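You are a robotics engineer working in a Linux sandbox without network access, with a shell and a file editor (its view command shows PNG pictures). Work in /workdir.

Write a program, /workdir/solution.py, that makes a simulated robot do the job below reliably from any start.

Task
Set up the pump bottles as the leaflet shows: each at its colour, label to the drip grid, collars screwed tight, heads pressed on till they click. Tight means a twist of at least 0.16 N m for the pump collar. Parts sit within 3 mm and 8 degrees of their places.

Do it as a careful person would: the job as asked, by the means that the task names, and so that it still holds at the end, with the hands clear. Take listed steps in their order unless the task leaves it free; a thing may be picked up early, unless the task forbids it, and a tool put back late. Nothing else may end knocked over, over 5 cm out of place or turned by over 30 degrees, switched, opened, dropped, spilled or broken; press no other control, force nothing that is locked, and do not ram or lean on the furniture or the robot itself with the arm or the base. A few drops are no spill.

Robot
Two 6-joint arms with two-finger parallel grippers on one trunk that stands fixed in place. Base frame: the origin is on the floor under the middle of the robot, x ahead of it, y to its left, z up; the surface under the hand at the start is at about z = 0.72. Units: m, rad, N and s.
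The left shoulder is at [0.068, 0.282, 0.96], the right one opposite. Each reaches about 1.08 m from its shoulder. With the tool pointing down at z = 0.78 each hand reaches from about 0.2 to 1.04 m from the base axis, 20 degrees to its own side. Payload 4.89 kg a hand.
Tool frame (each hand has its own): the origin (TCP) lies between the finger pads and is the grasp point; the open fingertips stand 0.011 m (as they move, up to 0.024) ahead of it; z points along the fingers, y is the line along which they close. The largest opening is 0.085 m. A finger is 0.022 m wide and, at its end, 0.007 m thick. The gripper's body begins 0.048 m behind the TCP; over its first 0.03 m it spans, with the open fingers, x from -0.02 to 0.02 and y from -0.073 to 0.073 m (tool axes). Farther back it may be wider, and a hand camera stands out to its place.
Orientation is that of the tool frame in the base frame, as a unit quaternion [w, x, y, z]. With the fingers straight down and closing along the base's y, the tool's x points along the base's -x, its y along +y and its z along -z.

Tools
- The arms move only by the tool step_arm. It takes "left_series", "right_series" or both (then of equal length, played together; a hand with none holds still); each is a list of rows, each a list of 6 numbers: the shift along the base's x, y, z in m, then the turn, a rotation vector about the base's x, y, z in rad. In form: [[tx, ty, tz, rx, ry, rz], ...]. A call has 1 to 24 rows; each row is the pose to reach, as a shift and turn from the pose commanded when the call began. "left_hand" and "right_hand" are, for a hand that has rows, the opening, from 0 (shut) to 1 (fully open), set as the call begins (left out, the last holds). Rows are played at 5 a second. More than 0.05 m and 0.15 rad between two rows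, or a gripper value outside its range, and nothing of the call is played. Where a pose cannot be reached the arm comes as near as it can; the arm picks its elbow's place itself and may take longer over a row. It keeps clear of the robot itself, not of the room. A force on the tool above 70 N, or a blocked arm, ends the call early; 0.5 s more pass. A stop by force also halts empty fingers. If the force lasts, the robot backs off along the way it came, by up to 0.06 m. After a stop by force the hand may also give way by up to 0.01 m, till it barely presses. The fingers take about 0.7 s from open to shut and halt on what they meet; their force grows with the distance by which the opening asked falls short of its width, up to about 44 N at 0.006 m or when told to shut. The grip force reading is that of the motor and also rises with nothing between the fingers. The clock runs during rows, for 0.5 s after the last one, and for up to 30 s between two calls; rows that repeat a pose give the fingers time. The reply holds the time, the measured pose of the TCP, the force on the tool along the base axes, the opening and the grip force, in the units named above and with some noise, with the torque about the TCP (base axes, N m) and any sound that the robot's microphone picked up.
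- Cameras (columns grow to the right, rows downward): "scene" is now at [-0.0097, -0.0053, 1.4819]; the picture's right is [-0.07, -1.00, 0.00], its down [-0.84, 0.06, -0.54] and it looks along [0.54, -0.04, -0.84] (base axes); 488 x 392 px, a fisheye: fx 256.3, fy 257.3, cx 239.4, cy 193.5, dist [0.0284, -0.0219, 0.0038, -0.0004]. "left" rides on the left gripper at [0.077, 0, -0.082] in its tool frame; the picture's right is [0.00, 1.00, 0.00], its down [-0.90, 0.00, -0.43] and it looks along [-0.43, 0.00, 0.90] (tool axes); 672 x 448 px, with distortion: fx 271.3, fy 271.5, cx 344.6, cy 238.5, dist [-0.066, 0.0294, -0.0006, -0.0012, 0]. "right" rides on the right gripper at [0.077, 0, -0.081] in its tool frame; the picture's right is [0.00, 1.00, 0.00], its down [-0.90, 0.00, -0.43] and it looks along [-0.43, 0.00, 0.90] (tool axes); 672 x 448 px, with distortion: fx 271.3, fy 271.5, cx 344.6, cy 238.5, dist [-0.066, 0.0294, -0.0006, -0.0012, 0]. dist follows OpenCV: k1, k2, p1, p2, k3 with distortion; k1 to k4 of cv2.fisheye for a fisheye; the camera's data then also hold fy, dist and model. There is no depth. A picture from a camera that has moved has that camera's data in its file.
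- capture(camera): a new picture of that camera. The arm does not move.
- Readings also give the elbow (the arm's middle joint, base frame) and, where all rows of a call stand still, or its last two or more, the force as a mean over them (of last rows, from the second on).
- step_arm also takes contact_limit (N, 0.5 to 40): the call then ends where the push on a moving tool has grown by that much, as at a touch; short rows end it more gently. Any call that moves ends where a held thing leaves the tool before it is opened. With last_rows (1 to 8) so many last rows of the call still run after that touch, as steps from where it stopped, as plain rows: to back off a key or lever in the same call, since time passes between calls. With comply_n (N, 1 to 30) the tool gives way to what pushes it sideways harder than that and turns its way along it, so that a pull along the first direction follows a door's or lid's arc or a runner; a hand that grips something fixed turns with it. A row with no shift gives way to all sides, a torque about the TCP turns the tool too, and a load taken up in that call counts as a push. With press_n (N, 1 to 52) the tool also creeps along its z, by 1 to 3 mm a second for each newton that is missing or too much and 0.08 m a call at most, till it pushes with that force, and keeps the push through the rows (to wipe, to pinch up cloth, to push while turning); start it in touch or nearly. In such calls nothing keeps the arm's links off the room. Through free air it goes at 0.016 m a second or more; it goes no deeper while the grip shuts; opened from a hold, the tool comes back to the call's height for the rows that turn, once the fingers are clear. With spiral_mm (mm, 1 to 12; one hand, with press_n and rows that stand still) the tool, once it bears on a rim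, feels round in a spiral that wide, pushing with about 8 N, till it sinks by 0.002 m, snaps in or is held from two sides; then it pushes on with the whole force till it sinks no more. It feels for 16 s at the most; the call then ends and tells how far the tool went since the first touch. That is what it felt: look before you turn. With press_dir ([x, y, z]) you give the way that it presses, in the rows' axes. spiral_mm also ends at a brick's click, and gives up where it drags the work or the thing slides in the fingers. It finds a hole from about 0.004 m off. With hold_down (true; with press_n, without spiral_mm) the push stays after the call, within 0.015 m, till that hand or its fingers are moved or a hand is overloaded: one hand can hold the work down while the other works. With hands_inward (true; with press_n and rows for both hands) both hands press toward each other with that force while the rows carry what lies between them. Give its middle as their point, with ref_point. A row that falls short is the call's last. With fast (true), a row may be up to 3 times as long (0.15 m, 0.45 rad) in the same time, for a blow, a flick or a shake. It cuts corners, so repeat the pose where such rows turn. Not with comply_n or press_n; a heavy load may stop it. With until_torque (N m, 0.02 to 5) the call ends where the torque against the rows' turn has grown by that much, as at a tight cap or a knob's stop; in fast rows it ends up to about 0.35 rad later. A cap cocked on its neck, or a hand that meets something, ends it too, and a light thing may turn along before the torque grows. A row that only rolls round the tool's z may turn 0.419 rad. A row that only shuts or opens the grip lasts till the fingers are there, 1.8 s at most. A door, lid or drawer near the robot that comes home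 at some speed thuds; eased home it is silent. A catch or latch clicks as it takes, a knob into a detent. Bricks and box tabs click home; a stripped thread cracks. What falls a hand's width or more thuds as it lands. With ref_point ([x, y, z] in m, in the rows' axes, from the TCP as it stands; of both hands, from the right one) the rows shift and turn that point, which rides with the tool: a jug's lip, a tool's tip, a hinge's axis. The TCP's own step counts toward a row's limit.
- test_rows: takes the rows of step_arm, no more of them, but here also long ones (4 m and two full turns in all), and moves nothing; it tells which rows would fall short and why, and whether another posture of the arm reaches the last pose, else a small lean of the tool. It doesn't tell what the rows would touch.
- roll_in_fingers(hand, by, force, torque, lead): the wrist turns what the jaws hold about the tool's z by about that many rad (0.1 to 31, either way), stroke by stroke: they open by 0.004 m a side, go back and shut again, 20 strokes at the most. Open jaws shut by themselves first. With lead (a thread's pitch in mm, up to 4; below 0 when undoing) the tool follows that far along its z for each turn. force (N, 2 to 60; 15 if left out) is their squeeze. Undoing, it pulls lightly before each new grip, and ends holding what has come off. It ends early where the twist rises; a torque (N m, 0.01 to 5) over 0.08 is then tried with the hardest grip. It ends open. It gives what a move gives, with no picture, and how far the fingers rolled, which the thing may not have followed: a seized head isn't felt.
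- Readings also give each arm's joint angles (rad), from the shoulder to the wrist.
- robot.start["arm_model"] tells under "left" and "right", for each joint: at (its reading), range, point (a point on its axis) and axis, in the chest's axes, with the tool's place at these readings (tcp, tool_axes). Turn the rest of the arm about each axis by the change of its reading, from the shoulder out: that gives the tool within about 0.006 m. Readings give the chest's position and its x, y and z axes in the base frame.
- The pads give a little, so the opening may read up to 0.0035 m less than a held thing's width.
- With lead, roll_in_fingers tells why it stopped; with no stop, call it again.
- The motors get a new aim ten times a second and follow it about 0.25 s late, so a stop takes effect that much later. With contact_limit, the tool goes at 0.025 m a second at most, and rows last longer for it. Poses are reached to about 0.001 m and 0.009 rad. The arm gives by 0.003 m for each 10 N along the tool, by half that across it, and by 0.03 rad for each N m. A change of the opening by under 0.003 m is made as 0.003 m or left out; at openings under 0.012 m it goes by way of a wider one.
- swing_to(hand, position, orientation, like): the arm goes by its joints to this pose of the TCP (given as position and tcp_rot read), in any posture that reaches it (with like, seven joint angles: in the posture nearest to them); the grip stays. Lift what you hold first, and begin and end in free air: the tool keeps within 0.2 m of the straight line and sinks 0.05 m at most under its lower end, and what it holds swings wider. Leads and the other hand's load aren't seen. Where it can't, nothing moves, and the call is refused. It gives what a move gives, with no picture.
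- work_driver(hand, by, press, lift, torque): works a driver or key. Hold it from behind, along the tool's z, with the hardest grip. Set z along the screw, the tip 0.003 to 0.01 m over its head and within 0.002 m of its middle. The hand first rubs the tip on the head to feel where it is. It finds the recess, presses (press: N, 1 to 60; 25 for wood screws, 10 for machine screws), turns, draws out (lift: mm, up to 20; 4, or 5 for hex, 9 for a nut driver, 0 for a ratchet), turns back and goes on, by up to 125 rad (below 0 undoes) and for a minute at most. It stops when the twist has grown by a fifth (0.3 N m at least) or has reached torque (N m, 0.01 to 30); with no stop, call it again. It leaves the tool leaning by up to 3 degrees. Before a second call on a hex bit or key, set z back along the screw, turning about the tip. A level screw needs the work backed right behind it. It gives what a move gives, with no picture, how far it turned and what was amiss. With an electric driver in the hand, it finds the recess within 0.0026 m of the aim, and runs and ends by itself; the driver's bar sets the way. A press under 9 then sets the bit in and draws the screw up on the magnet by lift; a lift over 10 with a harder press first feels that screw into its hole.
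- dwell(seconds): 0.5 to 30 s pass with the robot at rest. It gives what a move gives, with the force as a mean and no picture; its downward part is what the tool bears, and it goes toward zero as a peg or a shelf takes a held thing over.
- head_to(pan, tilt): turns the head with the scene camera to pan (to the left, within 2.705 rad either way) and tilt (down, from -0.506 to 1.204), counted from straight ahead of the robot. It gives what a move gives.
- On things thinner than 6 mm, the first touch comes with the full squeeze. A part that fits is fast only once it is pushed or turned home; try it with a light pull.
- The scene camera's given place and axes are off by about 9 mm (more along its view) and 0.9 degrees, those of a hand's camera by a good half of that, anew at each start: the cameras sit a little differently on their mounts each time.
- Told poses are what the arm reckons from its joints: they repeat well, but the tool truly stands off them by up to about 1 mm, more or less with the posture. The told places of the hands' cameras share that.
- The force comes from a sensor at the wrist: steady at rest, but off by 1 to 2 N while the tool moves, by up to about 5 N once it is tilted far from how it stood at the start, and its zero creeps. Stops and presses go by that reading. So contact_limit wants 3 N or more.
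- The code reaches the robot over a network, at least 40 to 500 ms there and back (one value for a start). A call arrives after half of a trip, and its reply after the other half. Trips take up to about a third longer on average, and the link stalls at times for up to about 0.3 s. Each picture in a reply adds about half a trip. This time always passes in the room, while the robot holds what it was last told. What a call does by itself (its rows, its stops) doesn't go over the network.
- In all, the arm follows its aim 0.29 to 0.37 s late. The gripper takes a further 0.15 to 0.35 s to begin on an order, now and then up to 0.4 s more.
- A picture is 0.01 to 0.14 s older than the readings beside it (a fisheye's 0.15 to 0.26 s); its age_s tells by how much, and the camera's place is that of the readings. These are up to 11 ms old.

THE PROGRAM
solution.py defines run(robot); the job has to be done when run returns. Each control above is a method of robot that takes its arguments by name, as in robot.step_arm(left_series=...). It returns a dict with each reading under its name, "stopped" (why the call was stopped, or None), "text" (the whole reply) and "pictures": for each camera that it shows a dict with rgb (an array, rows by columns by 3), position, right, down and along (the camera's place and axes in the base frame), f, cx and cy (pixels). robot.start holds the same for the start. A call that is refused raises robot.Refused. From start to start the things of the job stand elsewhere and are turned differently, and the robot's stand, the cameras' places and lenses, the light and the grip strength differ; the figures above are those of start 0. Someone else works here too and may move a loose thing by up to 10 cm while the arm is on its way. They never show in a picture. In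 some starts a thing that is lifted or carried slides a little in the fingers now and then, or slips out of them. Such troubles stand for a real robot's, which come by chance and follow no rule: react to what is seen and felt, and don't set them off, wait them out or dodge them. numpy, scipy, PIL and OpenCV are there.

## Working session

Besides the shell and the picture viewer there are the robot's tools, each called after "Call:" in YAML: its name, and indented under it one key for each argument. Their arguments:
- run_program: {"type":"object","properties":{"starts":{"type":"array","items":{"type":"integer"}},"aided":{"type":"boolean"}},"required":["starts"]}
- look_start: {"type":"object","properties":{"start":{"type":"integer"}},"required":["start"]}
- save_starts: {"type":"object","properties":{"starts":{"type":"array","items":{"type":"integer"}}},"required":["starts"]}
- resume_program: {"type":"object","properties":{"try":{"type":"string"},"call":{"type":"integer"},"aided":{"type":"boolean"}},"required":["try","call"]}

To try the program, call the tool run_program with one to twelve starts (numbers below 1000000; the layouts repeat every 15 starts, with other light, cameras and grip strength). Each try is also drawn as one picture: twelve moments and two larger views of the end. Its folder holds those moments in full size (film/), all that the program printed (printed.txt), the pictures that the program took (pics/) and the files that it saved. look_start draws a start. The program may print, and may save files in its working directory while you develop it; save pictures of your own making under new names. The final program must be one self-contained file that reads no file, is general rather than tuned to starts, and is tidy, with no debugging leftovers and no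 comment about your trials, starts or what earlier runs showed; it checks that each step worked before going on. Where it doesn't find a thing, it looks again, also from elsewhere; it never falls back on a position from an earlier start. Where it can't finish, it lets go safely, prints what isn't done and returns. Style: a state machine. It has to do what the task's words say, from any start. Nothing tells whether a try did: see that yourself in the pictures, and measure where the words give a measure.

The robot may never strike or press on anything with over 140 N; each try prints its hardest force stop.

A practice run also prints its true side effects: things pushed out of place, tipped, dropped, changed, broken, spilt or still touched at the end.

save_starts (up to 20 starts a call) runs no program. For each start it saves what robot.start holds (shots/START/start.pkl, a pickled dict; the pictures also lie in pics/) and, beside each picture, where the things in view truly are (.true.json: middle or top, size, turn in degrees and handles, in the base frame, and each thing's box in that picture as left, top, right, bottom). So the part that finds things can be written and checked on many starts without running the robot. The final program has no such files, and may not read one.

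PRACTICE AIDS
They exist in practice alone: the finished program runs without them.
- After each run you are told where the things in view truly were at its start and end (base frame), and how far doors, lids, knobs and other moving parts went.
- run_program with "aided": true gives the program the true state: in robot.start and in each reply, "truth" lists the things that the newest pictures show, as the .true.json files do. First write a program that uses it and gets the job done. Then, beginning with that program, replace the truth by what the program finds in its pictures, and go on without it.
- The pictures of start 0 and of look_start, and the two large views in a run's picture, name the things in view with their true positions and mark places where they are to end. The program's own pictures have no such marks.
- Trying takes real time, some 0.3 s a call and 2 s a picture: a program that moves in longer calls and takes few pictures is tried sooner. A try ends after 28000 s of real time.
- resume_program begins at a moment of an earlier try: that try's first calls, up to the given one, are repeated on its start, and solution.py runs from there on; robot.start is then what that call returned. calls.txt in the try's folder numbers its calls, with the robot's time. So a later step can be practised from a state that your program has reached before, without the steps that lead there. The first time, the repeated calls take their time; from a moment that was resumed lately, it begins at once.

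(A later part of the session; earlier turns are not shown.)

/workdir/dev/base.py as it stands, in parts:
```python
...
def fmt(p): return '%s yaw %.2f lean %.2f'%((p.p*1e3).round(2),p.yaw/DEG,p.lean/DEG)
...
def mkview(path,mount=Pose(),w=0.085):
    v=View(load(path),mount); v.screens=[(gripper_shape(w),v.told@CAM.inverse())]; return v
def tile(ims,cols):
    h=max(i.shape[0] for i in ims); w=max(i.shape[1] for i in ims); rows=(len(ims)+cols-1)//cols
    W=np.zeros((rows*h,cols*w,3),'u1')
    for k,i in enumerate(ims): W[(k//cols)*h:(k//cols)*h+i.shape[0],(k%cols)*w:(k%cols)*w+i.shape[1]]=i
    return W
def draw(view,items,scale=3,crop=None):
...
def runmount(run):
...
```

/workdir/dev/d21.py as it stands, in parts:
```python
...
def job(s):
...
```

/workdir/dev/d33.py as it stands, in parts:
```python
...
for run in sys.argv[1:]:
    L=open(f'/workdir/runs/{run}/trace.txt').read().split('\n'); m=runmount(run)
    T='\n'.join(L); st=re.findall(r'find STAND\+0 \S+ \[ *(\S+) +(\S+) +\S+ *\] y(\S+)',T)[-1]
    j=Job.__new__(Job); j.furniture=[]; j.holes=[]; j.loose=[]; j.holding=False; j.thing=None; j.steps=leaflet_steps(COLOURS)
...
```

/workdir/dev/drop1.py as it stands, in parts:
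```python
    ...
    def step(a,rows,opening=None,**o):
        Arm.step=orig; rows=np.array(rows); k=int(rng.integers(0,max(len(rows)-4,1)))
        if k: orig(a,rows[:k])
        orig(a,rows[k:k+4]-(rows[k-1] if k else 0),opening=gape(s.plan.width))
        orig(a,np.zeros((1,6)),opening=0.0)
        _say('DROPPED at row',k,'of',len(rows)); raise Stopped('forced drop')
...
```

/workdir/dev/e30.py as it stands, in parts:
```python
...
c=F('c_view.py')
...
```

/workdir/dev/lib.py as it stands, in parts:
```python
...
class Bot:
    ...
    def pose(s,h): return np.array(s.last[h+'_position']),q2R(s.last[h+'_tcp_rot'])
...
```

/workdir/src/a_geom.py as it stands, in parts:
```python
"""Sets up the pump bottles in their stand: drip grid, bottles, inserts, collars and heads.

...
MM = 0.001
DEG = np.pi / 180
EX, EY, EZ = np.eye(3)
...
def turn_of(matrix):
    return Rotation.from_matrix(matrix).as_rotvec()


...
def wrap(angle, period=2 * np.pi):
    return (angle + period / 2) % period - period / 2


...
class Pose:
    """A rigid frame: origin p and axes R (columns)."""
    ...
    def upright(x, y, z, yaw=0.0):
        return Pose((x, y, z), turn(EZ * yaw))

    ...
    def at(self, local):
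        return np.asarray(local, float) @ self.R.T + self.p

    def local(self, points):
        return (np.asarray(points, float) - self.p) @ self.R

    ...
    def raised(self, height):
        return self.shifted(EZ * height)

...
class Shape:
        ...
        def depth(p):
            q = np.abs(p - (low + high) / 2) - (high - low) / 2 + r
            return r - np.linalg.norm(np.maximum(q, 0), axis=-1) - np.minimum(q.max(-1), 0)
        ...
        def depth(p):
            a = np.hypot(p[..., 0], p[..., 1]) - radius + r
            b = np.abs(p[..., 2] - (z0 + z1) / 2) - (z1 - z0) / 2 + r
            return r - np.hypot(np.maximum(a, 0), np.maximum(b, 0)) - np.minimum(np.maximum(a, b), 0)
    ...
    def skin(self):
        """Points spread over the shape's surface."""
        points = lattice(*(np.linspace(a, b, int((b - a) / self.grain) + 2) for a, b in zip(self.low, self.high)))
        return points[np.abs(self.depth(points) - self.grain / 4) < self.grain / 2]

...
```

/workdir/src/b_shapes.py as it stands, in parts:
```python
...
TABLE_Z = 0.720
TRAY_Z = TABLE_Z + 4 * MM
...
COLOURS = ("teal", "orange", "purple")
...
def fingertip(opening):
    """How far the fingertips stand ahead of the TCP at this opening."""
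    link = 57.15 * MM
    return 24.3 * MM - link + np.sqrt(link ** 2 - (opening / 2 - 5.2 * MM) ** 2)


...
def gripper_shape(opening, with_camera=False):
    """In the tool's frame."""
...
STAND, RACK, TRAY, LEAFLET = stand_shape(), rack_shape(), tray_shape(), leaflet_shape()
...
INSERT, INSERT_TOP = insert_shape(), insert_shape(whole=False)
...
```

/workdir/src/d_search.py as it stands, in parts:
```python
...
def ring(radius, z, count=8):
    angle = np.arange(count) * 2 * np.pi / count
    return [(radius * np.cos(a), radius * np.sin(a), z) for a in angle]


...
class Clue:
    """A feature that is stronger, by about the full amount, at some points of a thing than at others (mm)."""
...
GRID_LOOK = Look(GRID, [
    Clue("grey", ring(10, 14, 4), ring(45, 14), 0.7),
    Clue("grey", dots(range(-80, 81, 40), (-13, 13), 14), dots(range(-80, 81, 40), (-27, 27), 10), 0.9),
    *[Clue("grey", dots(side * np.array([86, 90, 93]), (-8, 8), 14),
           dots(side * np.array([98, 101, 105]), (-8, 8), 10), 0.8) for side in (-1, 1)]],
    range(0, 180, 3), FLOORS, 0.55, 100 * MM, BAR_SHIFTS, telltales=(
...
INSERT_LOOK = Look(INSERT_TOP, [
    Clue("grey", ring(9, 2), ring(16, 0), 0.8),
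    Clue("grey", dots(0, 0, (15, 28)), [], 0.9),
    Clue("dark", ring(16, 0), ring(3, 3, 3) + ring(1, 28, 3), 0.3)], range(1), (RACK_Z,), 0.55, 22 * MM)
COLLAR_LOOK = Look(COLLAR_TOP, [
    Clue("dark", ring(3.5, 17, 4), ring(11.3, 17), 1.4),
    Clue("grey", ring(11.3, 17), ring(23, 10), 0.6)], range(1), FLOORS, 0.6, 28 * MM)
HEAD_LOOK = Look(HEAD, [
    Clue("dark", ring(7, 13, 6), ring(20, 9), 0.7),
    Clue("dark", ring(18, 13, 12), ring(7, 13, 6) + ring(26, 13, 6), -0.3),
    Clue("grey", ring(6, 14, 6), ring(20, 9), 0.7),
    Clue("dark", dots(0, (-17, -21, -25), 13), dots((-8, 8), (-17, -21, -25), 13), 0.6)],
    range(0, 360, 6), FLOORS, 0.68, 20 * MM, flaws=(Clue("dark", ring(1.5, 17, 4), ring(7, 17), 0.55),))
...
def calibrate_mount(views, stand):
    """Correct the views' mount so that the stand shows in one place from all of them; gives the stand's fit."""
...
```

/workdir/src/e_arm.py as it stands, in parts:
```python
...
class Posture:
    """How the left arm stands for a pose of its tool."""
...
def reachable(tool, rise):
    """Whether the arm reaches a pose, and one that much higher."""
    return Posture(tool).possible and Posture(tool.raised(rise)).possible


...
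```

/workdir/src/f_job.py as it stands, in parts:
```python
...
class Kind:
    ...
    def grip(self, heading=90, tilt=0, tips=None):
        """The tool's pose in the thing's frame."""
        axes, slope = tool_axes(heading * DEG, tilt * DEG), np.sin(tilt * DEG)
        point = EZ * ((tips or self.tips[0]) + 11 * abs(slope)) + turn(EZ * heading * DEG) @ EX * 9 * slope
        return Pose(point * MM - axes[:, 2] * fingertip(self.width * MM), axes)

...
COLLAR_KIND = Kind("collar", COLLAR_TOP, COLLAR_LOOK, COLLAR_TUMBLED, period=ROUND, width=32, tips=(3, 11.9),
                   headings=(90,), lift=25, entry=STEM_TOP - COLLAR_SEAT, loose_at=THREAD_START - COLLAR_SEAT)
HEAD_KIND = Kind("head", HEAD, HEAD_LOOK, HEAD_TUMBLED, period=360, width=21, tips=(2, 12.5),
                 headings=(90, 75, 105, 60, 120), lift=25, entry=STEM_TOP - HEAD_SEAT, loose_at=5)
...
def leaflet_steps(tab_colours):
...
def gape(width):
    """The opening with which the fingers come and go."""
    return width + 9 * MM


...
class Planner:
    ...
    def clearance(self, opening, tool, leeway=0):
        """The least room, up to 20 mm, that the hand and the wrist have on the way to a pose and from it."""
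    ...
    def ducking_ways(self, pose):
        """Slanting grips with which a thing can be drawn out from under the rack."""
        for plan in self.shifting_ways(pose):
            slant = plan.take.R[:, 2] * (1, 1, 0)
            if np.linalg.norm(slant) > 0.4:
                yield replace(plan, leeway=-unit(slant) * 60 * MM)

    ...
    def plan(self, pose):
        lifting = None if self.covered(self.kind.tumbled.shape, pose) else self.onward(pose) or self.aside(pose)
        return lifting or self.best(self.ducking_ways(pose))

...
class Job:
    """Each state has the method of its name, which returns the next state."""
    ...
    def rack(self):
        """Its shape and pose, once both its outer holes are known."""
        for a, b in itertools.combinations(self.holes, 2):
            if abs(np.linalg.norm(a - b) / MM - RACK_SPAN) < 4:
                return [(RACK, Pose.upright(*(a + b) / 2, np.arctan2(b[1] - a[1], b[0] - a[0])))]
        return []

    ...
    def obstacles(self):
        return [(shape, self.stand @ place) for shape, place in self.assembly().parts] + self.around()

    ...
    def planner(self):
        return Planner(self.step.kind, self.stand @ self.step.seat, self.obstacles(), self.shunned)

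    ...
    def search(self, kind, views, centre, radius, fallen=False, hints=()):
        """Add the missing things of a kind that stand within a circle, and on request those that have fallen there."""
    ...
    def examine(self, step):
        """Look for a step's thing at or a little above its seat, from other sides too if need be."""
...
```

```bash
cd /workdir && cat dev/util.py; nproc; cat > dev/x1.py <<'E'
exec(open('/workdir/dev/base.py').read()); exec(open('/workdir/src/f_job.py').read())
def pics(run): return sorted(glob.glob(f'/workdir/runs/{run}/pics/*left.png'),key=lambda p:int(os.path.basename(p).split('_')[0]))[1:]
def boot(run,x,y,yaw):
    V=[mkview(p) for p in pics(run)[:10]]
    fit=calibrate_mount(V,Pose.upright(x,y,TABLE_Z,yaw*DEG)); return V,fit
class FakeArm:
    def __init__(s,files,mount): s.files,s.mount=list(files),mount; s.pose=Pose()
    def look(s):
        v=mkview(s.files.pop(0),s.mount); s.pose=v.screens[0][1]; s.last=v; return v
def mkjob(files,mount,stand,ndone):
    j=Job.__new__(Job); j.arm=FakeArm(files,mount); j.visits=Counter(); j.stand=stand; j.furniture=[]; j.holes=[]; j.loose=[]; j.steps=leaflet_steps(COLOURS)
    for t in j.steps[:ndone]: t.done=True
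    j.step=j.steps[min(ndone,12)]; j.thing=None; j.plan=None; j.holding=False; j.shunned=[]
    j.travel=lambda *a,**k:None; j.over=lambda t:t
    return j
if __name__=='__main__':
    V,fit=boot('052_start106',0.684,0.075,-117); m=V[0].mount
    print(fmt(fit.pose),fit.support,m.p*1e3,turn_of(m.R)/DEG)
    ims=[]
    for n in (176,178,180):
        f=f'/workdir/runs/052_start106/pics/{n}_left.png'
        j=mkjob([f]*3,m,fit.pose,6); seat,ft=j.examine(j.step); print(fmt(j.stand),fmt(seat),fmt(ft.pose),ft.count,ft.support)
        ims.append(draw(j.arm.last,[(INSERT,ft.pose,[(s,p.raised(-1.2*MM)) for s,p in j.obstacles()])],6,'auto'))
    cv2.imwrite('/workdir/dev/m3.png',tile(ims,3)[...,::-1])
E
python3 dev/x1.py
```

```text
import json,numpy as np,cv2
from PIL import Image
def load(path):
    d=json.load(open(path.replace('.png','.json'))); d['rgb']=np.array(Image.open(path).convert('RGB'))
    for k in('position','right','down','along','dist'): d[k]=np.array(d[k],float)
    return d
def proj(d,X):
    R=np.stack([d['right'],d['down'],d['along']],1); c=(X-d['position'])@R
    x=c[...,0]/c[...,2]; y=c[...,1]/c[...,2]; r2=x*x+y*y; k1,k2,p1,p2,k3=d['dist']; g=1+r2*(k1+r2*(k2+r2*k3))
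    return np.stack([d['f']*(x*g+2*p1*x*y+p2*(r2+2*x*x))+d['cx'],d['fy']*(y*g+p1*(r2+2*y*y)+2*p2*x*y)+d['cy']],-1)
def rect(d,o,ex,ey,rx,ry,s=0.0002,grid=0.01,pf=None):
    a=np.arange(rx[0],rx[1],s); b=np.arange(ry[1],ry[0],-s); A,B=np.meshgrid(a,b)
    X=np.array(o)+A[...,None]*np.array(ex)+B[...,None]*np.array(ey)
    uv=(pf(X) if pf else proj(d,X)).astype('f4')
    im=cv2.remap(d['rgb'],uv[...,0],uv[...,1],cv2.INTER_CUBIC).copy()
    if grid:
        for v in np.arange(np.ceil(rx[0]/grid),rx[1]/grid)*grid:
            c=int(round((v-rx[0])/s)); im[::4,min(c,im.shape[1]-1)]=(255,0,0); cv2.putText(im,'%d'%round(v*1000),(c+2,12),0,0.4,(255,0,255))
        for v in np.arange(np.ceil(ry[0]/grid),ry[1]/grid)*grid:
            c=int(round((ry[1]-v)/s)); im[min(c,im.shape[0]-1),::4]=(255,0,0); cv2.putText(im,'%d'%round(v*1000),(2,c-2),0,0.4,(255,0,255))
    return im
def save(p,im): Image.fromarray(im).save(p)
2
[683.87  74.11 719.12] yaw -117.45 lean 0.00 0.8697373905794081 [2.87435864 1.47377873 9.90292571] [ 0.33187481  0.10645509 -0.74811089]
[684.05  74.01 720.36] yaw -117.59 lean 0.00 [677.99  -7.56 846.13] yaw -117.62 lean 0.00 [677.83  -7.87 847.03] yaw -117.60 lean 0.36 97 0.6391752577319587
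[684.08  73.69 720.2 ] yaw -117.44 lean 0.00 [677.97  -7.9  845.94] yaw -117.44 lean 0.00 [678.02  -8.17 845.56] yaw -117.49 lean 0.37 100 0.45
[684.62  74.58 719.76] yaw -117.53 lean 0.00 [678.66  -6.56 845.71] yaw -117.53 lean 0.00 [678.48  -6.61 849.65] yaw -117.49 lean 0.29 98 0.5
```

View /workdir/dev/m3.png

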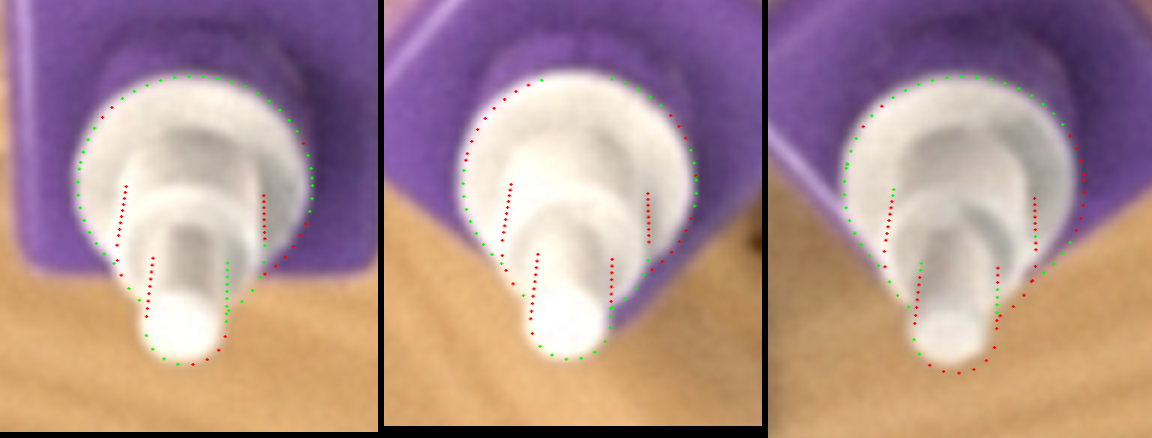

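```bash
cd /workdir && cat > dev/x2.py <<'E'
exec(open('/workdir/dev/x1.py').read().split("if __name__")[0])
MARKS={'drip grid':[GRID_LOOK.clues[0],GRID_LOOK.clues[1]],'insert':[INSERT_LOOK.clues[0],Clue("grey",ring(9.5,3),[],1)],
 'collar':[COLLAR_LOOK.clues[1],Clue("grey",ring(13.5,17),[],1),Clue("vivid",ring(21,8),ring(13.5,17),1),Clue("dark",ring(19,17),ring(13.3,17),1)],'head':[HEAD_LOOK.clues[0],HEAD_LOOK.clues[1]]}
def one(run):
    L=open(f'/workdir/runs/{run}/trace.txt').read().split('\n'); m=runmount(run); out=[]
    T='\n'.join(L); g=re.search(r'find STAND\+0 \S+ \[ *(\S+) +(\S+) +\S+ *\] y(\S+)',T)
    stand=Pose.upright(float(g[1])*MM,float(g[2])*MM,TABLE_Z,float(g[3])*DEG)
    names=[s.name for s in leaflet_steps(COLOURS)]; seen=[]; P=pics(run); k=-1; cur=None; ls=[]
    for l in L:
        if re.match(r'[A-Z_]+ \d',l): cur=l.split(' ',2) if l.startswith('VERIFY') else None; ls=[]
        if l.endswith(' look'): k+=1; ls.append(P[k])
        if cur and l.startswith('    exam'):
            i=names.index(cur[2]); f=ls[-1]
            for pos,t in ((1,i),(0,i+3 if i else 2)):
                if t>12: continue
                j=mkjob([f]*3,m,stand,0)
                for n in seen+[i]: j.steps[n].done=n!=t
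                j.step=j.steps[t]
                kind=j.step.kind; old=kind.seen; kind.seen=-1
                seat,ft=j.examine(j.step); kind.seen=old; stand=j.stand
                marks=MARKS.get(kind.name,kind.look.clues[:1])
                out.append((run,f,kind.name.split()[-1],pos,ft.support,ft.count,(ft.pose.p[2]-seat.p[2])/MM,[c.at(j.arm.last,ft.pose) for c in marks],[c.at(j.arm.last,seat) for c in marks]))
            seen.append(i)
    return out
if __name__=='__main__':
    from multiprocessing import Pool
    runs=[os.path.basename(d) for p in ('046','051','053') for d in sorted(glob.glob(f'/workdir/runs/{p}_*'))]
    R=sum(Pool(2).map(one,runs,1),[]); pickle.dump(R,open('/tmp/x2.pkl','wb'))
    for kind in ('grid','bottle','insert','collar','head'):
        for pos in (1,0):
            A=np.array([[r[4],r[6],*r[7]] for r in R if r[2]==kind and r[3]==pos])
            if len(A): print(kind,pos,len(A),'\n',np.percentile(A,[0,3,50,97,100],axis=0).T.round(2))
E
time OMP_NUM_THREADS=1 python3 dev/x2.py
```

```text
grid 1 27 
 [[0.62 0.65 0.9  0.97 0.97]
 [0.31 0.32 0.99 1.81 1.91]
 [1.07 1.07 1.07 1.07 1.07]
 [1.   1.   1.1  1.11 1.11]]
bottle 1 81 
 [[ 0.37  0.55  0.92  0.97  0.98]
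 [-1.65 -0.62 -0.03  0.52  0.66]
 [ 0.91  1.19  1.33  1.43  1.43]]
bottle 0 27 
 [[ 1.000e-01  1.100e-01  2.000e-01  2.800e-01  3.100e-01]
 [-1.920e+00 -1.440e+00  8.010e+00  1.223e+01  1.252e+01]
 [-1.300e-01 -1.200e-01 -1.000e-02  0.000e+00  0.000e+00]]
insert 1 81 
 [[ 0.76  0.77  0.93  0.99  1.  ]
 [-0.86 -0.62  1.09  2.8   3.  ]
 [ 1.    1.02  1.09  1.09  1.1 ]
 [ 0.93  0.96  1.    1.    1.  ]]
insert 0 81 
 [[ 0.11  0.13  0.32  0.42  0.43]
 [-2.47 -2.38 -0.27  0.58  0.88]
 [-0.16 -0.11  0.    0.    0.18]
 [ 0.    0.    0.    0.01  0.13]]
collar 1 160 
 [[ 5.400e-01  5.900e-01  7.700e-01  8.900e-01  9.800e-01]
 [-3.400e-01  1.700e-01  5.420e+00  9.780e+00  1.027e+01]
 [ 1.440e+00  1.460e+00  1.500e+00  1.500e+00  1.500e+00]
 [ 9.600e-01  9.900e-01  1.000e+00  1.000e+00  1.000e+00]
 [ 3.800e-01  3.800e-01  3.800e-01  4.500e-01  5.700e-01]
 [ 1.000e-02  4.000e-02  1.100e-01  2.100e-01  3.300e-01]]
collar 0 81 
 [[ 2.000e-01  2.100e-01  2.800e-01  3.900e-01  4.400e-01]
 [-1.200e-01  1.420e+00  4.640e+00  8.840e+00  1.226e+01]
 [ 5.400e-01  6.200e-01  8.300e-01  9.300e-01  1.180e+00]
 [ 1.200e-01  2.800e-01  4.200e-01  5.000e-01  5.000e-01]
 [-2.400e-01  8.000e-02  1.200e-01  2.700e-01  3.800e-01]
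 [ 1.000e-02  1.500e-01  2.500e-01  3.000e-01  3.400e-01]]
head 1 166 
 [[ 0.67  0.76  0.94  0.99  1.  ]
 [-1.04 -0.84  0.11  1.42  1.94]
 [ 0.92  0.97  1.16  1.34  1.4 ]
 [ 1.01  1.12  1.43  1.5   1.5 ]]
head 0 160 
 [[ 1.900e-01  2.100e-01  2.700e-01  3.500e-01  3.700e-01]
 [ 1.000e-02  4.500e-01  2.810e+00  1.017e+01  1.064e+01]
 [-2.900e-01 -2.400e-01 -1.300e-01  1.100e-01  1.700e-01]
 [-4.000e-01 -2.800e-01 -8.000e-02  2.400e-01  3.900e-01]]
real	7m47.978s
user	15m12.775s
sys	0m7.137s
```

```bash
cd /workdir && P=runs/052_start111/pics; python3 dev/mont.py dev/m2.png 2 1 $P/263_left.png $P/380_left.png $P/382_left.png $P/384_left.png; cat dev/d33.py; cat dev/edit.py; sed -n 200,300p src/a_geom.py
```

```text
# what an empty seat scores: examine the next part of the stack in the pictures that verified the one before
exec(open('/workdir/dev/base.py').read()); exec(open('/workdir/src/f_job.py').read())
import collections
class A:
    def __init__(s,v): s.v=v
    def look(s): return s.v
out=collections.defaultdict(list)
for run in sys.argv[1:]:
    L=open(f'/workdir/runs/{run}/trace.txt').read().split('\n'); m=runmount(run)
    T='\n'.join(L); st=re.findall(r'find STAND\+0 \S+ \[ *(\S+) +(\S+) +\S+ *\] y(\S+)',T)[-1]
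    j=Job.__new__(Job); j.furniture=[]; j.holes=[]; j.loose=[]; j.holding=False; j.thing=None; j.steps=leaflet_steps(COLOURS)
    j.stand=Pose.upright(float(st[0])*MM,float(st[1])*MM,TABLE_Z,float(st[2])*DEG); j.travel=lambda *a,**k:None; j.over=lambda p:p
    cur=look=None
    for i,l in enumerate(L):
        if l.startswith('VERIFY'): cur=[s for s in j.steps if s.name in l][0]
        if l.endswith(' look'): look=l.split()[0][1:]
        if l.startswith('    exam') and L[i+1].startswith('CHOOSE'):
            cur.done=True; k=j.steps.index(cur); nxt=j.steps[2] if k==0 else j.steps[k+3] if k<10 else None
            if nxt:
                j.arm=A(mkview(runpic(run,look),m)); out[nxt.kind.name.split()[-1]].append(round(j.examine(nxt)[1].support,2))
for k,v in out.items(): print(k,np.sort(v).tolist())
import re
class F:
    def __init__(s,p): s.p='/workdir/src/'+p; s.s=open(s.p).read()
    def rep(s,a,b,n=1):
        assert s.s.count(a)==n,(a,s.s.count(a)); s.s=s.s.replace(a,b)
    def method(s,name,new):
        m=re.search(r'(    @staticmethod\n|    @property\n)?    def %s\(.*?(?=\n    def |\n    @|\n    # ----|\n\ndef |\n\n@|\n\n[A-Zc])'%name,s.s,re.S); assert m,name
        s.s=s.s[:m.start()]+new+s.s[m.end()+(0 if new else 1):]
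    def func(s,name,new):
        m=re.search(r'^def %s\(.*?(?=\n\n\n)'%name,s.s,re.S|re.M); assert m,name
        s.s=s.s[:m.start()]+new.rstrip('\n')+s.s[m.end():]
    def save(s): open(s.p,'w').write(s.s)
    def rounded_drum(self, z0, z1, radius, rounding):
        """A solid drum with its outline."""
        self.drum(z0, z1, radius, rounding)
        self.circle(z0, radius, rounding, -1)
        self.circle(z1, radius, rounding, 1)
        self.line((0, 0, z0 + rounding), (0, 0, z1 - rounding), radius)

    def wedge(self, low, high):
        """The half of a block that lies under the slope from its lower front edge to its upper back edge."""
        low, high = np.array(low) * MM, np.array(high) * MM
        self.block(low / MM, high / MM)
        self.hollows.append(lambda p: (p - low) @ unit(np.cross(EX, high - low)))

    def depth(self, points):
        """How deep points lie inside the shape; below zero, how far outside."""
        depth = np.max([solid(points) for solid in self.solids], axis=0)
        for hollow in self.hollows:
            depth = np.minimum(depth, -hollow(points))
        return depth

    @property
    def middle(self):
        return (self.low + self.high) / 2

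    @cached_property
    def skin(self):
        """Points spread over the shape's surface."""
        points = lattice(*(np.linspace(a, b, int((b - a) / self.grain) + 2) for a, b in zip(self.low, self.high)))
        return points[np.abs(self.depth(points) - self.grain / 4) < self.grain / 2]

    def lowest(self, pose):
        return pose.at(self.skin)[:, 2].min()

    def edges(self, eye):
        """The edge points that show from a point of the shape's own frame, and their directions."""
        sight = eye - self.points
        sight = sight - self.tangents * np.sum(sight * self.tangents, 1, keepdims=True)
        sine = np.clip(np.abs(self.radii) / np.linalg.norm(sight, axis=1), 0, 1)[:, None]
        aside = np.cross(self.tangents, unit(sight)) * np.sign(self.radii)[:, None]
        outward = aside * np.sqrt(1 - sine ** 2) + unit(sight) * sine
        points = self.points + np.abs(self.radii)[:, None] * outward
        shown = np.sum((outward - 0.7 * self.facings) * self.facings, 1) >= 0
        shown &= ~self.hides(points, eye, -0.15 * MM)
        return points[shown], self.tangents[shown]

    def hides(self, points, eye, margin):
        """Which points have this shape, grown by a margin, between them and the eye."""
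        ray = eye - points
        ray = np.where(np.abs(ray) < 1e-9, 1e-9, ray)
        pad = max(margin, 0)
        a, b = (self.low - pad - points) / ray, (self.high + pad - points) / ray
        near, far = np.maximum(np.minimum(a, b).max(1), 0), np.minimum(np.maximum(a, b).min(1), 1)
        crossing = np.flatnonzero(near < far)
        steps = near[crossing, None] + (far - near)[crossing, None] * np.linspace(0, 1, 28) ** 1.6
        depth = self.depth(points[crossing, None] + steps[..., None] * ray[crossing, None])
        hidden = np.zeros(len(points), bool)
        hidden[crossing] = depth.max(1) > -margin
        return hidden


class Assembly:
    """Shapes that move as one, each with its pose in their common frame."""

    def __init__(self, parts):
        self.parts = parts
        self.middle = np.mean([place.at(shape.middle) for shape, place in parts], 0)

    def edges(self, eye):
        edges = [shape.edges(place.local(eye)) for shape, place in self.parts]
        points = np.vstack([place.at(points) for (_, place), (points, _) in zip(self.parts, edges)])
        tangents = np.vstack([tangents @ place.R.T for (_, place), (_, tangents) in zip(self.parts, edges)])
        owners = np.repeat(np.arange(len(edges)), [len(points) for points, _ in edges])
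        shown = np.ones(len(points), bool)
        for number, (shape, place) in enumerate(self.parts):
            others = shown & (owners != number)
            shown[others] = ~shape.hides(place.local(points[others]), place.local(eye), 0.6 * MM)
        return points[shown], tangents[shown]
```

View /workdir/dev/m2.png

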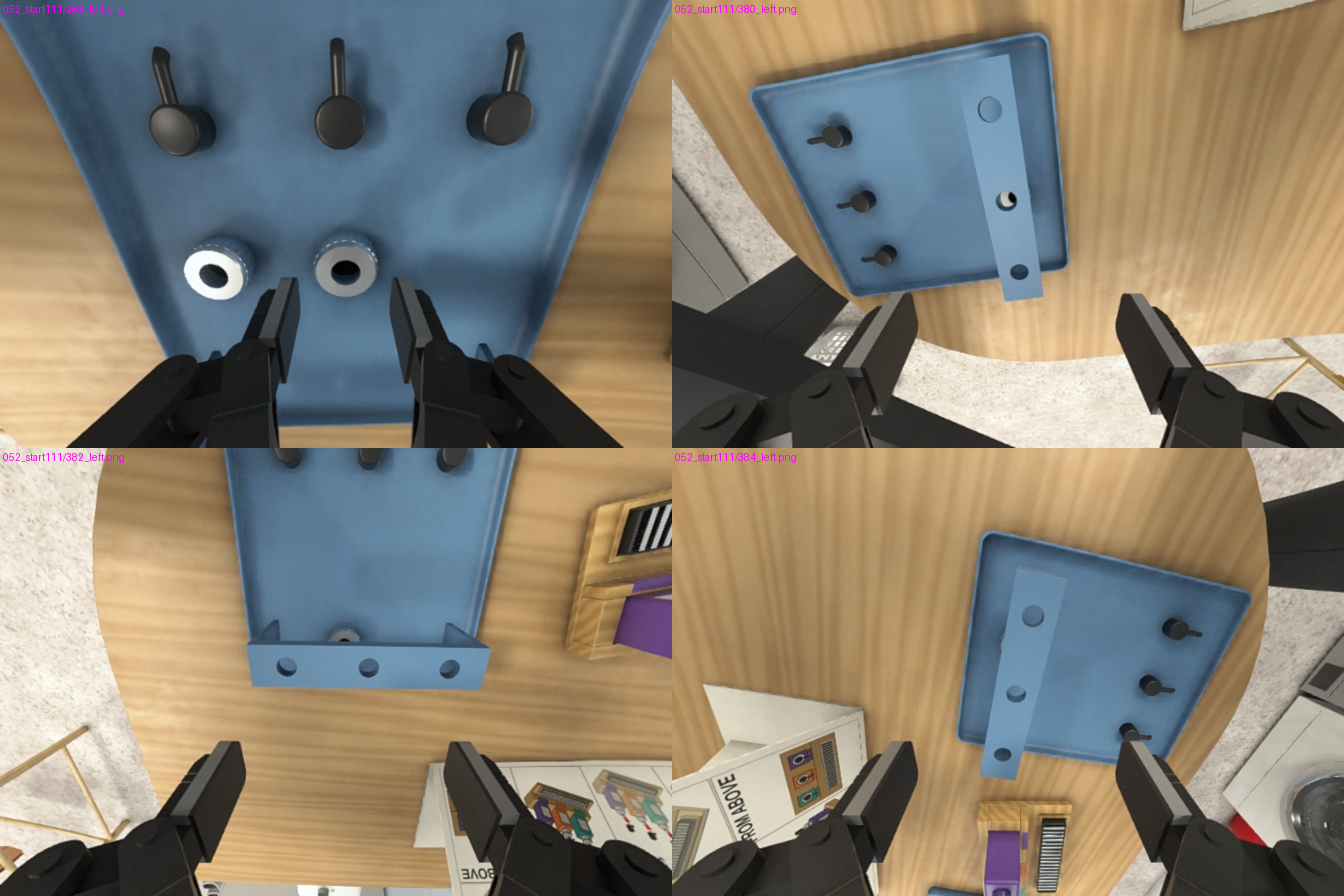

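```bash
cd /workdir && grep -l "ducking\|RACK" dev/d3*.py dev/d2*.py; cat dev/d31.py | head -50; ls shots | head -30 | tr '\n' ' '
```

```text
dev/d31.py
__name__='x'; exec(open('/workdir/dev/d21.py').read())
j=job(0); rack=j.rack()[0][1]; cols=[t for t in j.loose if t.kind is COLLAR_KIND]
side=np.sign(rack.local(cols[0].pose.p)[1])
for st in j.steps[:7]: st.done=True
j.loose=[t for t in j.loose if t.kind in (COLLAR_KIND,HEAD_KIND)]
j.step,j.thing=j.steps[9],cols[0]
p=rack.at((0,side*-14*MM,0)); j.thing.pose=Pose.upright(p[0],p[1],0.724); P=j.planner()
print(rack.yaw/DEG)
for pl in P.ducking_ways(j.thing.pose):
    T=pl.take; po=Posture(T); h=np.arctan2(T.R[1,2],T.R[0,2])/DEG
    if abs(wrap((h+45)*DEG))<0.6:
        g=gripper_shape(0.041,True)
        d=g.depth(T.local(P.points)); k=d.argmax()
        print('h%.0f t%.0f'%(h,180-T.lean/DEG),(pl.grip.at(EZ*fingertip(0.032))*1e3).round(),'w%.1f'%(pl.width*1e3),reachable(T,0.025),'clear %.1f'%(P.clearance(gape(pl.width),T,pl.leeway)*1e3),'worst',(T.local(P.points[k])*1e3).round(),'%.1f'%(d[k]*1e3),'joint',(cdist(P.points,po.joints).min()*1e3).round(), 'low %.0f'%((T.at(g.skin[g.skin[:,2]<-0.015])[:,2].min()-TRAY_Z)*1e3))
0 1 10 11 12 13 14 2 3 4 5 6 7 8 9 
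```

```bash
cd /workdir && cat dev/d21.py; cat dev/d32.py | head -30; python3 -c "
import json,glob
print(glob.glob('/workdir/shots/0/**/*.true.json',recursive=True))
print(open(glob.glob('/workdir/shots/0/**/*scene*.true.json',recursive=True)[0]).read()[:700])"
```

```text
exec(open('/workdir/dev/base.py').read()); exec(open('/workdir/src/f_job.py').read())
def world(s):
    T={}
    for f in sorted(glob.glob(f'/workdir/shots/{s}/pics/*.true.json')):
        for t in json.load(open(f))['things']: T[(t['name'],tuple(t['centre']))]=t
    return list(T.values())
def job(s):
    j=Job.__new__(Job); j.visits=Counter(); j.furniture=[]; j.holes=[]; j.loose=[]; j.shunned=[]; j.holding=False; j.thing=None
    j.steps=leaflet_steps(COLOURS)
    for t in world(s):
        n=t['name']; P=lambda z,dy=0: Pose.upright(*t['centre'][:2],z,(t['yaw']+dy)*DEG)
        if 'stand' in n: j.stand=P(0.72)
        elif 'leaflet' in n: j.furniture.append((LEAFLET,P(0.72)@Pose((0,-0.0765,0))))
        elif 'tray' in n: j.furniture.append((TRAY,P(0.72,0 if t['size'][0]<t['size'][1] else 90)))
        elif n.endswith('bottle'): j.loose.append(Thing(BOTTLE_KINDS[n.split()[0]],P(0.724)))
        elif 'grid' in n: j.loose.append(Thing(GRID_KIND,P(0.724)))
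        elif 'insert' in n: j.loose.append(Thing(INSERT_KIND,P(0.813))); j.holes.append(j.loose[-1].pose.p)
        elif 'collar' in n: j.loose.append(Thing(COLLAR_KIND,P(0.724)))
        elif 'head' in n: j.loose.append(Thing(HEAD_KIND,P(0.724)@Pose((0,0.009,0))))
    return j
if __name__=='__main__':
  for s in map(int,sys.argv[2:]):
    j=job(s); grid=[t for t in j.loose if t.kind is GRID_KIND][0]
    mid=np.mean([t.pose.p for t in j.loose if t.kind.shape is BOTTLE],0); n=grid.pose.R[:,1]; d=(mid-grid.pose.p)@n; n=n*np.sign(d)
    grid.pose=grid.pose.shifted(n*(abs(d)-0.0406-float(sys.argv[1])*MM))
    out=[len(j.furniture),len(j.loose)]; t0=time.time()
    for k in range(4):
        j.step,j.thing=j.steps[0],grid
        p=j.planner().plan(grid.pose)
        if p: out.append('take cost %.0f'%p.cost); break
        if j.planner().sweep(grid.shape,grid.pose): out.append('sweep'); break
        if j.make_room() is not State.APPROACH: out.append('FAIL'); break
        p=j.planner().aside(j.thing.pose); l=j.planner().layby(p); out.append((j.thing.kind.name,(j.thing.pose.p[:2]*1e3).round().tolist(),(l.p[:2]*1e3).round().tolist())); j.thing.pose=l
    print(s,'%.0fs'%(time.time()-t0),out,flush=True)
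# Monte Carlo: collars moved toward the rack
__name__='x'; exec(open('/workdir/dev/d21.py').read())
rng=np.random.default_rng(int(sys.argv[1]))
def drag(P,shape,pose):
    skin=pose.at(shape.skin); touch=np.r_[pose.at(shape.middle)[:2],skin[:,2].max()]
    for tilt,shift,aside in itertools.product((30,38,45,-50,-60),P.free_shifts(shape,pose)[:16],(0,15,-15,30,-30)):
        axes=tool_axes(np.arctan2(shift[1],shift[0])+(aside+180*(tilt>0))*DEG,tilt*DEG)
        start=Pose(touch+EZ*3*MM,axes)@Pose((-11*MM*np.sign(tilt),0,-fingertip(0)))
        if reachable(start,0.04) and reachable(start.shifted(shift),0.1) and P.clearance(0,start,shift)>2*MM: return tilt,np.linalg.norm(shift)
n=0;tot=0
while n<int(sys.argv[2]):
    s=rng.integers(15); j=job(s)
    if not j.rack(): continue
    rack=j.rack()[0][1]; cols=[t for t in j.loose if t.kind is COLLAR_KIND]
    if len(cols)<3: continue
    side=np.sign(rack.local(cols[0].pose.p)[1])
    for st in j.steps[:7]: st.done=True
    gone=list(rng.permutation(3)); c=cols[gone[0]]; gone=[cols[k] for k in gone[1:1+rng.integers(3)]]
    j.loose=[t for t in j.loose if t.kind in (COLLAR_KIND,HEAD_KIND) and t not in gone]
    j.step,j.thing=j.steps[9],c; P=j.planner(); p0=c.pose
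    while True:
        c.pose=p0.shifted(turn(EZ*rng.uniform(0,6.283))@EX*rng.uniform(0.03,0.1))
        if not any((np.abs(t.local(c.pose.p))<TRAY.high)[:2].all() for t in P.trays) or COLLAR.depth(c.pose.local(P.points)).max()>-2*MM: continue
        tot+=1; l=rack.local(c.pose.p)*1e3
        if l[1]*side<45: break
    n+=1; t0=time.time(); pl=P.plan(c.pose); t1=time.time(); d=drag(P,COLLAR,c.pose)
    print(s,'along %.0f across %.0f'%(l[0],l[1]*side),pl and '%s t%.0f r%.0f'%('duck' if np.any(pl.leeway) else 'aside' if pl.rest else 'usual',180-pl.take.lean/DEG,pl.room*1e3),'%.0fs'%(t1-t0),'drag',d,'%.0fs'%(time.time()-t1),flush=True)
print('share',n/tot)
['/workdir/shots/0/pics/000_scene.true.json', '/workdir/shots/0/pics/000_right.true.json', '/workdir/shots/0/pics/000_left.true.json']
{"time_s": 0.0, "things": [{"name": "bamboo bottle stand", "centre": [0.717, 0.12, 0.74], "size": [0.234, 0.138, 0.04], "yaw": -105.0, "tilt": 0, "foot_top_z": [0.72, 0.76], "box": [161, 125, 226, 165]}, {"name": "teal bottle", "centre": [1.03, 0.301, 0.781], "size": [0.045, 0.045, 0.114], "yaw": -129.0, "tilt": 0, "foot_top_z": [0.724, 0.838], "box": [150, 84, 165, 109]}, {"name": "pump insert", "centre": [0.604, -0.129, 0.786], "size": [0.024, 0.024, 0.115], "yaw": -134.0, "tilt": 0, "foot_top_z": [0.729, 0.844], "box": [256, 143, 262, 164]}, {"name": "orange bottle", "centre": [0.984, 0.244, 0.781], "size": [0.045, 0.045, 0.114], "yaw": -129.0, "tilt": 0, "foot_top_z": [0.724, 0.838], "bo
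```

```bash
cd /workdir && cat > dev/x3.py <<'E'
__name__='x'; exec(open('/workdir/dev/d21.py').read())
j=job(6); rack=j.rack()[0][1]; cols=[t for t in j.loose if t.kind is COLLAR_KIND]
for st in j.steps[:9]: st.done=True
j.loose=[t for t in j.loose if t.kind is HEAD_KIND]+cols[:1]
j.step,j.thing=j.steps[9],cols[0]
j.thing.pose=Pose.upright(0.546,-0.196,0.724); P=j.planner()
print(fmt(rack),rack.local(j.thing.pose.p)*1e3,[fmt(t) for t in P.trays],[t.local(rack.p)*1e3 for t in P.trays])
t0=time.time(); pl=P.plan(j.thing.pose); print(pl,time.time()-t0)
for pl in P.ducking_ways(j.thing.pose):
    T=pl.take; po=Posture(T); h=np.arctan2(T.R[1,2],T.R[0,2])/DEG
    if abs(wrap((h+45)*DEG))<0.9 and pl.grip.at(EZ*fingertip(0.032))[2]<0.016:
        g=gripper_shape(0.041,True)
        d=g.depth(T.local(P.points)); k=d.argmax()
        print('h%.0f t%.0f'%(h,np.sign(T.R[2,0])*-(180-T.lean/DEG)),(pl.grip.at(EZ*fingertip(0.032))*1e3).round(),'w%.1f'%(pl.width*1e3),reachable(T,0.025),'roll %.2f'%po.roll,'clear %.1f'%(P.clearance(gape(pl.width),T,pl.leeway)*1e3),'worst',(T.local(P.points[k])*1e3).round(),'%.1f'%(d[k]*1e3),'joint',(cdist(P.points,po.joints).min()*1e3).round(),'jz %.0f'%((po.joints[:,2].min()-TRAY_Z)*1e3), 'low %.0f'%((T.at(g.skin[g.skin[:,2]<-0.015])[:,2].min()-TRAY_Z)*1e3))
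E
python3 dev/x3.py
```

```text
[ 556. -179.  813.] yaw -132.51 lean 0.00 [ 19.28886667   4.11577728 -89.        ] ['[ 493. -122.  720.] yaw -133.00 lean 0.00', '[936. 312. 720.] yaw -138.00 lean 0.00'] [array([-1.27873569, 84.94918973, 93.        ]), array([610.9381614 , 110.61447889,  93.        ])]
None 2.6456398963928223
h0 t30 [5. 0. 9.] w32.0 True roll 0.78 clear -18.1 worst [ -1. -49. -58.] 18.1 joint 100.0 jz 176 low 37
h0 t40 [ 6.  0. 10.] w32.0 True roll 0.76 clear -18.7 worst [  0. -50. -57.] 18.7 joint 96.0 jz 158 low 15
h-90 t-30 [-0. -5.  9.] w32.0 True roll 2.23 clear -18.9 worst [  0. -47. -59.] 18.9 joint 97.0 jz 176 low 38
h-90 t-45 [-0. -6. 11.] w32.0 True roll 2.25 clear -18.9 worst [  8. -37. -66.] 11.3 joint 89.0 jz 147 low 29
h-90 t-55 [-0. -7. 12.] w32.0 True roll 2.31 clear -14.4 worst [ 21. -29. -79.] 9.2 joint 87.0 jz 109 low 22
h-90 t-62 [-0. -8. 13.] w32.0 True roll 2.38 clear -14.4 worst [ 24. -32. -74.] 6.2 joint 62.0 jz 73 low 17
h-75 t-30 [ 1. -4.  9.] w32.0 True roll 2.53 clear -18.6 worst [  0. -42. -59.] 18.6 joint 104.0 jz 176 low 38
h-75 t-45 [ 2. -6. 11.] w32.0 True roll 2.57 clear -11.3 worst [  8. -46. -66.] 11.3 joint 106.0 jz 139 low 29
h-75 t-55 [ 2. -7. 12.] w32.0 True roll 2.63 clear -4.1 worst [ 15. -58. -73.] 4.1 joint 83.0 jz 93 low 22
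h-75 t-62 [ 2. -8. 13.] w32.0 True roll 2.70 clear -14.3 worst [ 22. -71. -78.] -3.0 joint 51.0 jz 58 low 17
h-15 t-30 [ 4. -1.  9.] w32.0 True roll -2.65 clear -18.4 worst [  1.  44. -58.] 18.4 joint 107.0 jz 176 low 38
h-15 t-45 [ 6. -2. 11.] w32.0 True roll -2.69 clear -18.7 worst [ -0.  50. -57.] 18.7 joint 111.0 jz 135 low 29
h-15 t-55 [ 7. -2. 12.] w32.0 True roll -2.75 clear -16.7 worst [  2.  50. -50.] 16.7 joint 77.0 jz 89 low 22
h-0 t-30 [ 5. -0.  9.] w32.0 True roll -2.36 clear -18.1 worst [  1.  49. -58.] 18.1 joint 100.0 jz 176 low 38
h-0 t-45 [ 6. -0. 11.] w32.0 True roll -2.40 clear -18.8 worst [  0.  50. -51.] 18.8 joint 96.0 jz 146 low 29
h-0 t-55 [ 7. -0. 12.] w32.0 True roll -2.47 clear -18.5 worst [  0.  42. -52.] 18.5 joint 90.0 jz 100 low 22
h-0 t-62 [ 8. -0. 13.] w32.0 True roll -2.54 clear -18.5 worst [  0.  38. -59.] 18.5 joint 57.0 jz 64 low 17
h-90 t30 [ 0. -5.  9.] w32.0 True roll -0.91 clear -18.9 worst [ -0.  47. -59.] 18.9 joint 97.0 jz 176 low 37
h-90 t40 [ 0. -6. 10.] w32.0 True roll -0.90 clear -19.0 worst [ -5.  37. -63.] 14.1 joint 91.0 jz 158 low 15
h-75 t30 [ 1. -4.  9.] w32.0 True roll -0.61 clear -18.6 worst [ -0.  42. -59.] 18.6 joint 104.0 jz 176 low 37
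h-75 t40 [ 1. -6. 10.] w32.0 True roll -0.59 clear -14.3 worst [ -5.  45. -63.] 14.3 joint 105.0 jz 158 low 15
h-60 t30 [ 2. -4.  9.] w32.0 True roll -0.33 clear -18.9 worst [ -0.  42. -59.] 18.9 joint 110.0 jz 176 low 37
h-60 t40 [ 3. -5. 10.] w32.0 True roll -0.31 clear -10.3 worst [ -9.  57. -60.] 10.3 joint 115.0 jz 152 low 15
h-45 t30 [ 3. -3.  9.] w32.0 True roll -0.06 clear -8.7 worst [-10.  58. -53.] 8.7 joint 113.0 jz 176 low 37
h-45 t40 [ 4. -4. 10.] w32.0 True roll -0.05 clear -1.3 worst [-15. -69. -34.] 1.3 joint 119.0 jz 149 low 15
h-30 t30 [ 4. -2.  9.] w32.0 True roll 0.22 clear -16.6 worst [ -2. -50. -57.] 16.6 joint 111.0 jz 176 low 37
h-30 t40 [ 5. -3. 10.] w32.0 True roll 0.20 clear -8.6 worst [  0. -61. -42.] 8.6 joint 117.0 jz 150 low 15
h-15 t30 [ 4. -1.  9.] w32.0 True roll 0.49 clear -18.4 worst [ -1. -44. -58.] 18.4 joint 107.0 jz 176 low 37
h-15 t40 [ 6. -1. 10.] w32.0 True roll 0.47 clear -17.5 worst [  1. -52. -58.] 17.5 joint 109.0 jz 156 low 15
```

```bash
cd /workdir && cat > dev/x4.py <<'E'
import re,glob,numpy as np
num=lambda s:np.array(s.split(),float)
tot=0
for f in sorted(glob.glob('runs/0[2-5]*/trace.txt')):
    if re.search(r'/(045|050|049|047|048)_',f): continue
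    L=open(f).read().split('\n'); ev=[]; tot+=1; slips=[]
    for i,l in enumerate(L):
        if re.match(r'[A-Z_]+ \d',l): state=l
        if 'left the tool' in l: slips.append(' '.join(state.split()[i] for i in (0,2) if len(state.split())>i)+' '+re.search(r'row \d+',l)[0])
        if l.startswith('APPROACH'):
            blk=[]
            for m in L[i+1:i+10]:
                if re.match(r'[A-Z_]+ \d',m): break
                blk.append(m)
            p=[re.search(r'\[([^\]]*)\]',m) for m in blk if m.startswith('    plan')]; q=[re.findall(r'\[([^\]]*)\]',m) for m in blk if m.startswith('    find')]
            if p and q:
                d=min([np.linalg.norm(num(x)-num(p[0][1])) for x in q[0]],default=999)
                if d>12: ev.append('%s %.0f'%(l.split()[2],d))
    if ev or slips: print(f.split('/')[1],ev,slips)
print(tot)
E
python3 dev/x4.py
```

```text
020_start17 ['collar 53'] []
024_start23 ['head 65'] []
039_start22 ['head 97'] []
040_start18 [] ['GRASP drip row 3']
040_start32 [] ['GRASP orange row 3']
040_start34 ['drip 44', 'drip 22'] []
040_start36 ['drip 31'] []
042_start35 ['drip 999', 'head 20'] []
046_start45 ['collar 89'] []
046_start46 ['drip 53'] ['GRASP drip row 3']
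046_start47 ['head 66'] []
046_start51 ['head 77'] []
046_start52 ['head 75'] []
051_start53 ['drip 31'] ['CARRY drip row 5']
051_start57 [] ['GRASP drip row 3', 'CARRY drip row 1', 'GRASP drip row 3']
051_start58 [] ['GRASP drip row 3']
051_start62 ['drip 61'] []
051_start63 [] ['CARRY orange row 1']
66
```

```bash
cd /workdir && for r in 040_start32 051_start63; do grep -B8 -A22 "left the tool" runs/$r/trace.txt | cut -c1-190; echo ------; done
```

```text
    find BOTTLE 0.4s [980.7 226.1 724.9] y-139.4 l0.0 n237 s0.92
GRASP 1 orange bottle at its tab
  #41 t117 r4  conta=5 [970.9 227.9 881. ] j-0.10 F [0.8, 1.3, 0.9] Tz -0.01 o32.8 
  #42 look
    fit BOTTLE d [-0.1  0.1  0.2] [0. 0. 0.] n 235 s 0.91
    fit BOTTLE d [-0.1  0.   0.2] [0. 0. 0.] n 472 s 0.92
  #43 t120 r10  conta=5 [975.2 227.  849.8] j-0.10 F [-0.2, 0.7, 0.5] Tz 0.01 o32.8 
  #44 t122 r1 o=0  [975.4 227.2 850.3] j-0.10 F [0.2, 0.4, 1.2] Tz 0.04 o23.7 
  #45 t123 r3   [975.9 227.2 880. ] j-0.10 F [0.4, 1.3, 0.2] Tz -0.06 o0.0 stopped in row 3 : the held thing left the tool; the commanded pose is now the measured one
RECOVER 1 orange bottle at its tab
  #46 t125 r5   [975.5 227.2 919.8] j-0.10 F [0.9, 0.5, -0.4] Tz -0.01 o0.0 
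LOOK_AROUND 1 orange bottle at its tab
  #47 t130 r18 o=85  [923.4 244.5 935.9] j-1.76 F [0.1, 0.2, -0.2] Tz 0.02 o85.3 
  #48 look
  #49 t135 r18 o=85  [922.7 237.5 935.7] j-0.01 F [0.0, 0.6, -0.5] Tz -0.01 o85.3 
  #50 look
  #51 t139 r18 o=85  [922.9 231.2 935.3] j1.74 F [-0.5, 0.8, -1.1] Tz -0.01 o85.3 
  #52 look
    fit STAND+1 d [-0.8 -0.3  0. ] [0. 0. 0.] n 136 s 0.99
    find STAND+1 0.1s [733.8  82.4 720.2] y-115.4 l0.0 n136 s0.99
    find BOTTLE 1.9s [980.9 226.6 724.6] y-143.3 l0.0 n710 s0.91
CHOOSE 2 orange bottle at its tab
APPROACH 2 orange bottle at its tab
    plan 0.0s [980.9 226.6 724.6] y-143.3 l0.0 heading -13 tilt 20 stretch 0.753 roll -0.17 cost 0.2 w 24.0
  #53 t147 r20 o=33  [968.3 229.3 894.2] j-0.18 F [0.1, 0.8, 0.8] Tz -0.01 o33.3 
  #54 look
    find BOTTLE 0.3s [980.8 226.5 724.7] y-143.2 l0.0 n237 s0.95
GRASP 2 orange bottle at its tab
  #55 t149 r4  conta=5 [971.4 229.3 880.9] j-0.17 F [0.4, 0.3, 0.9] Tz 0.03 o33.3 
  #56 look
    fit BOTTLE d [-0.4  0.3  0.7] [0.  0.  0.1] n 235 s 0.93
------
  #41 t132 r4  conta=5 [1006.9  299.9  880.1] j-0.09 F [-0.4, 0.1, 1.0] Tz -0.01 o32.8 
  #42 look
    fit BOTTLE d [ 0.3  0.1 -0.1] [ 0.   0.  -0.1] n 235 s 0.92
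    fit BOTTLE d [ 0.2  0.1 -0.1] [ 0.   0.  -0.1] n 474 s 0.92
  #43 t136 r10  conta=5 [1012.5  300.6  849.5] j-0.09 F [-0.5, 0.6, 0.9] Tz -0.04 o32.8 
  #44 t138 r1 o=0  [1012.5  300.6  849.7] j-0.09 F [-0.6, 0.7, 1.3] Tz -0.05 o23.7 
  #45 t139 r2   [1012.4  299.9  879.2] j-0.09 F [-0.4, 0.7, -0.2] Tz -0.07 o20.9 
CARRY 1 orange bottle at its tab
  #46 t140 r14   [1012.2  300.1  887. ] j-0.09 F [-0.4, 0.2, -0.2] Tz -0.03 o0.0 stopped in row 1 : the held thing left the tool; the commanded pose is now the measured one
RECOVER 1 orange bottle at its tab
  #47 t142 r3   [1012.2  300.1  886.9] j-0.09 F [-0.3, 0.0, -0.5] Tz -0.01 o0.0 
  #48 t144 r5   [1012.7  299.8  926.8] j-0.09 F [-0.3, 0.1, -0.4] Tz -0.03 o0.0 
LOOK_AROUND 1 orange bottle at its tab
  #49 t149 r18 o=85  [936.  315.6 935.4] j-1.76 F [0.1, -0.3, 0.2] Tz 0.00 o85.3 
  #50 look
  #51 t154 r18 o=85  [934.8 310.2 935.9] j-0.01 F [-0.5, -0.1, 0.4] Tz 0.00 o85.3 
  #52 look
  #53 t160 r18 o=85  [935.6 302.8 935.5] j1.74 F [-0.3, 0.2, 0.1] Tz 0.00 o85.3 
  #54 look
    fit STAND+1 d [-0.4  0.  -0.1] [ 0.   0.  -0.2] n 259 s 0.79
    find BOTTLE 1.8s [1017.6  299.6  723.5] y-136.2 l0.0 n701 s0.94
CHOOSE 2 orange bottle at its tab
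APPROACH 2 orange bottle at its tab
    plan 0.0s [1017.6  299.6  723.5] y-136.2 l0.0 heading -6 tilt 20 stretch 0.777 roll -0.13 cost 0.1 w 24.0
  #55 t168 r20 o=33  [1005.2  301.1  894.6] j-0.12 F [-0.8, 0.1, 0.1] Tz -0.02 o33.6 
  #56 look
    find BOTTLE 0.3s [1017.3  299.5  723.5] y-136.0 l0.0 n239 s0.94
GRASP 2 orange bottle at its tab
  #57 t171 r4  conta=5 [1007.4  300.3  878.9] j-0.12 F [-0.2, 0.5, 0.7] Tz -0.03 o33.6 
  #58 look
    fit BOTTLE d [-0.   0.1  0.2] [ 0.   0.  -0.1] n 235 s 0.90
------
```

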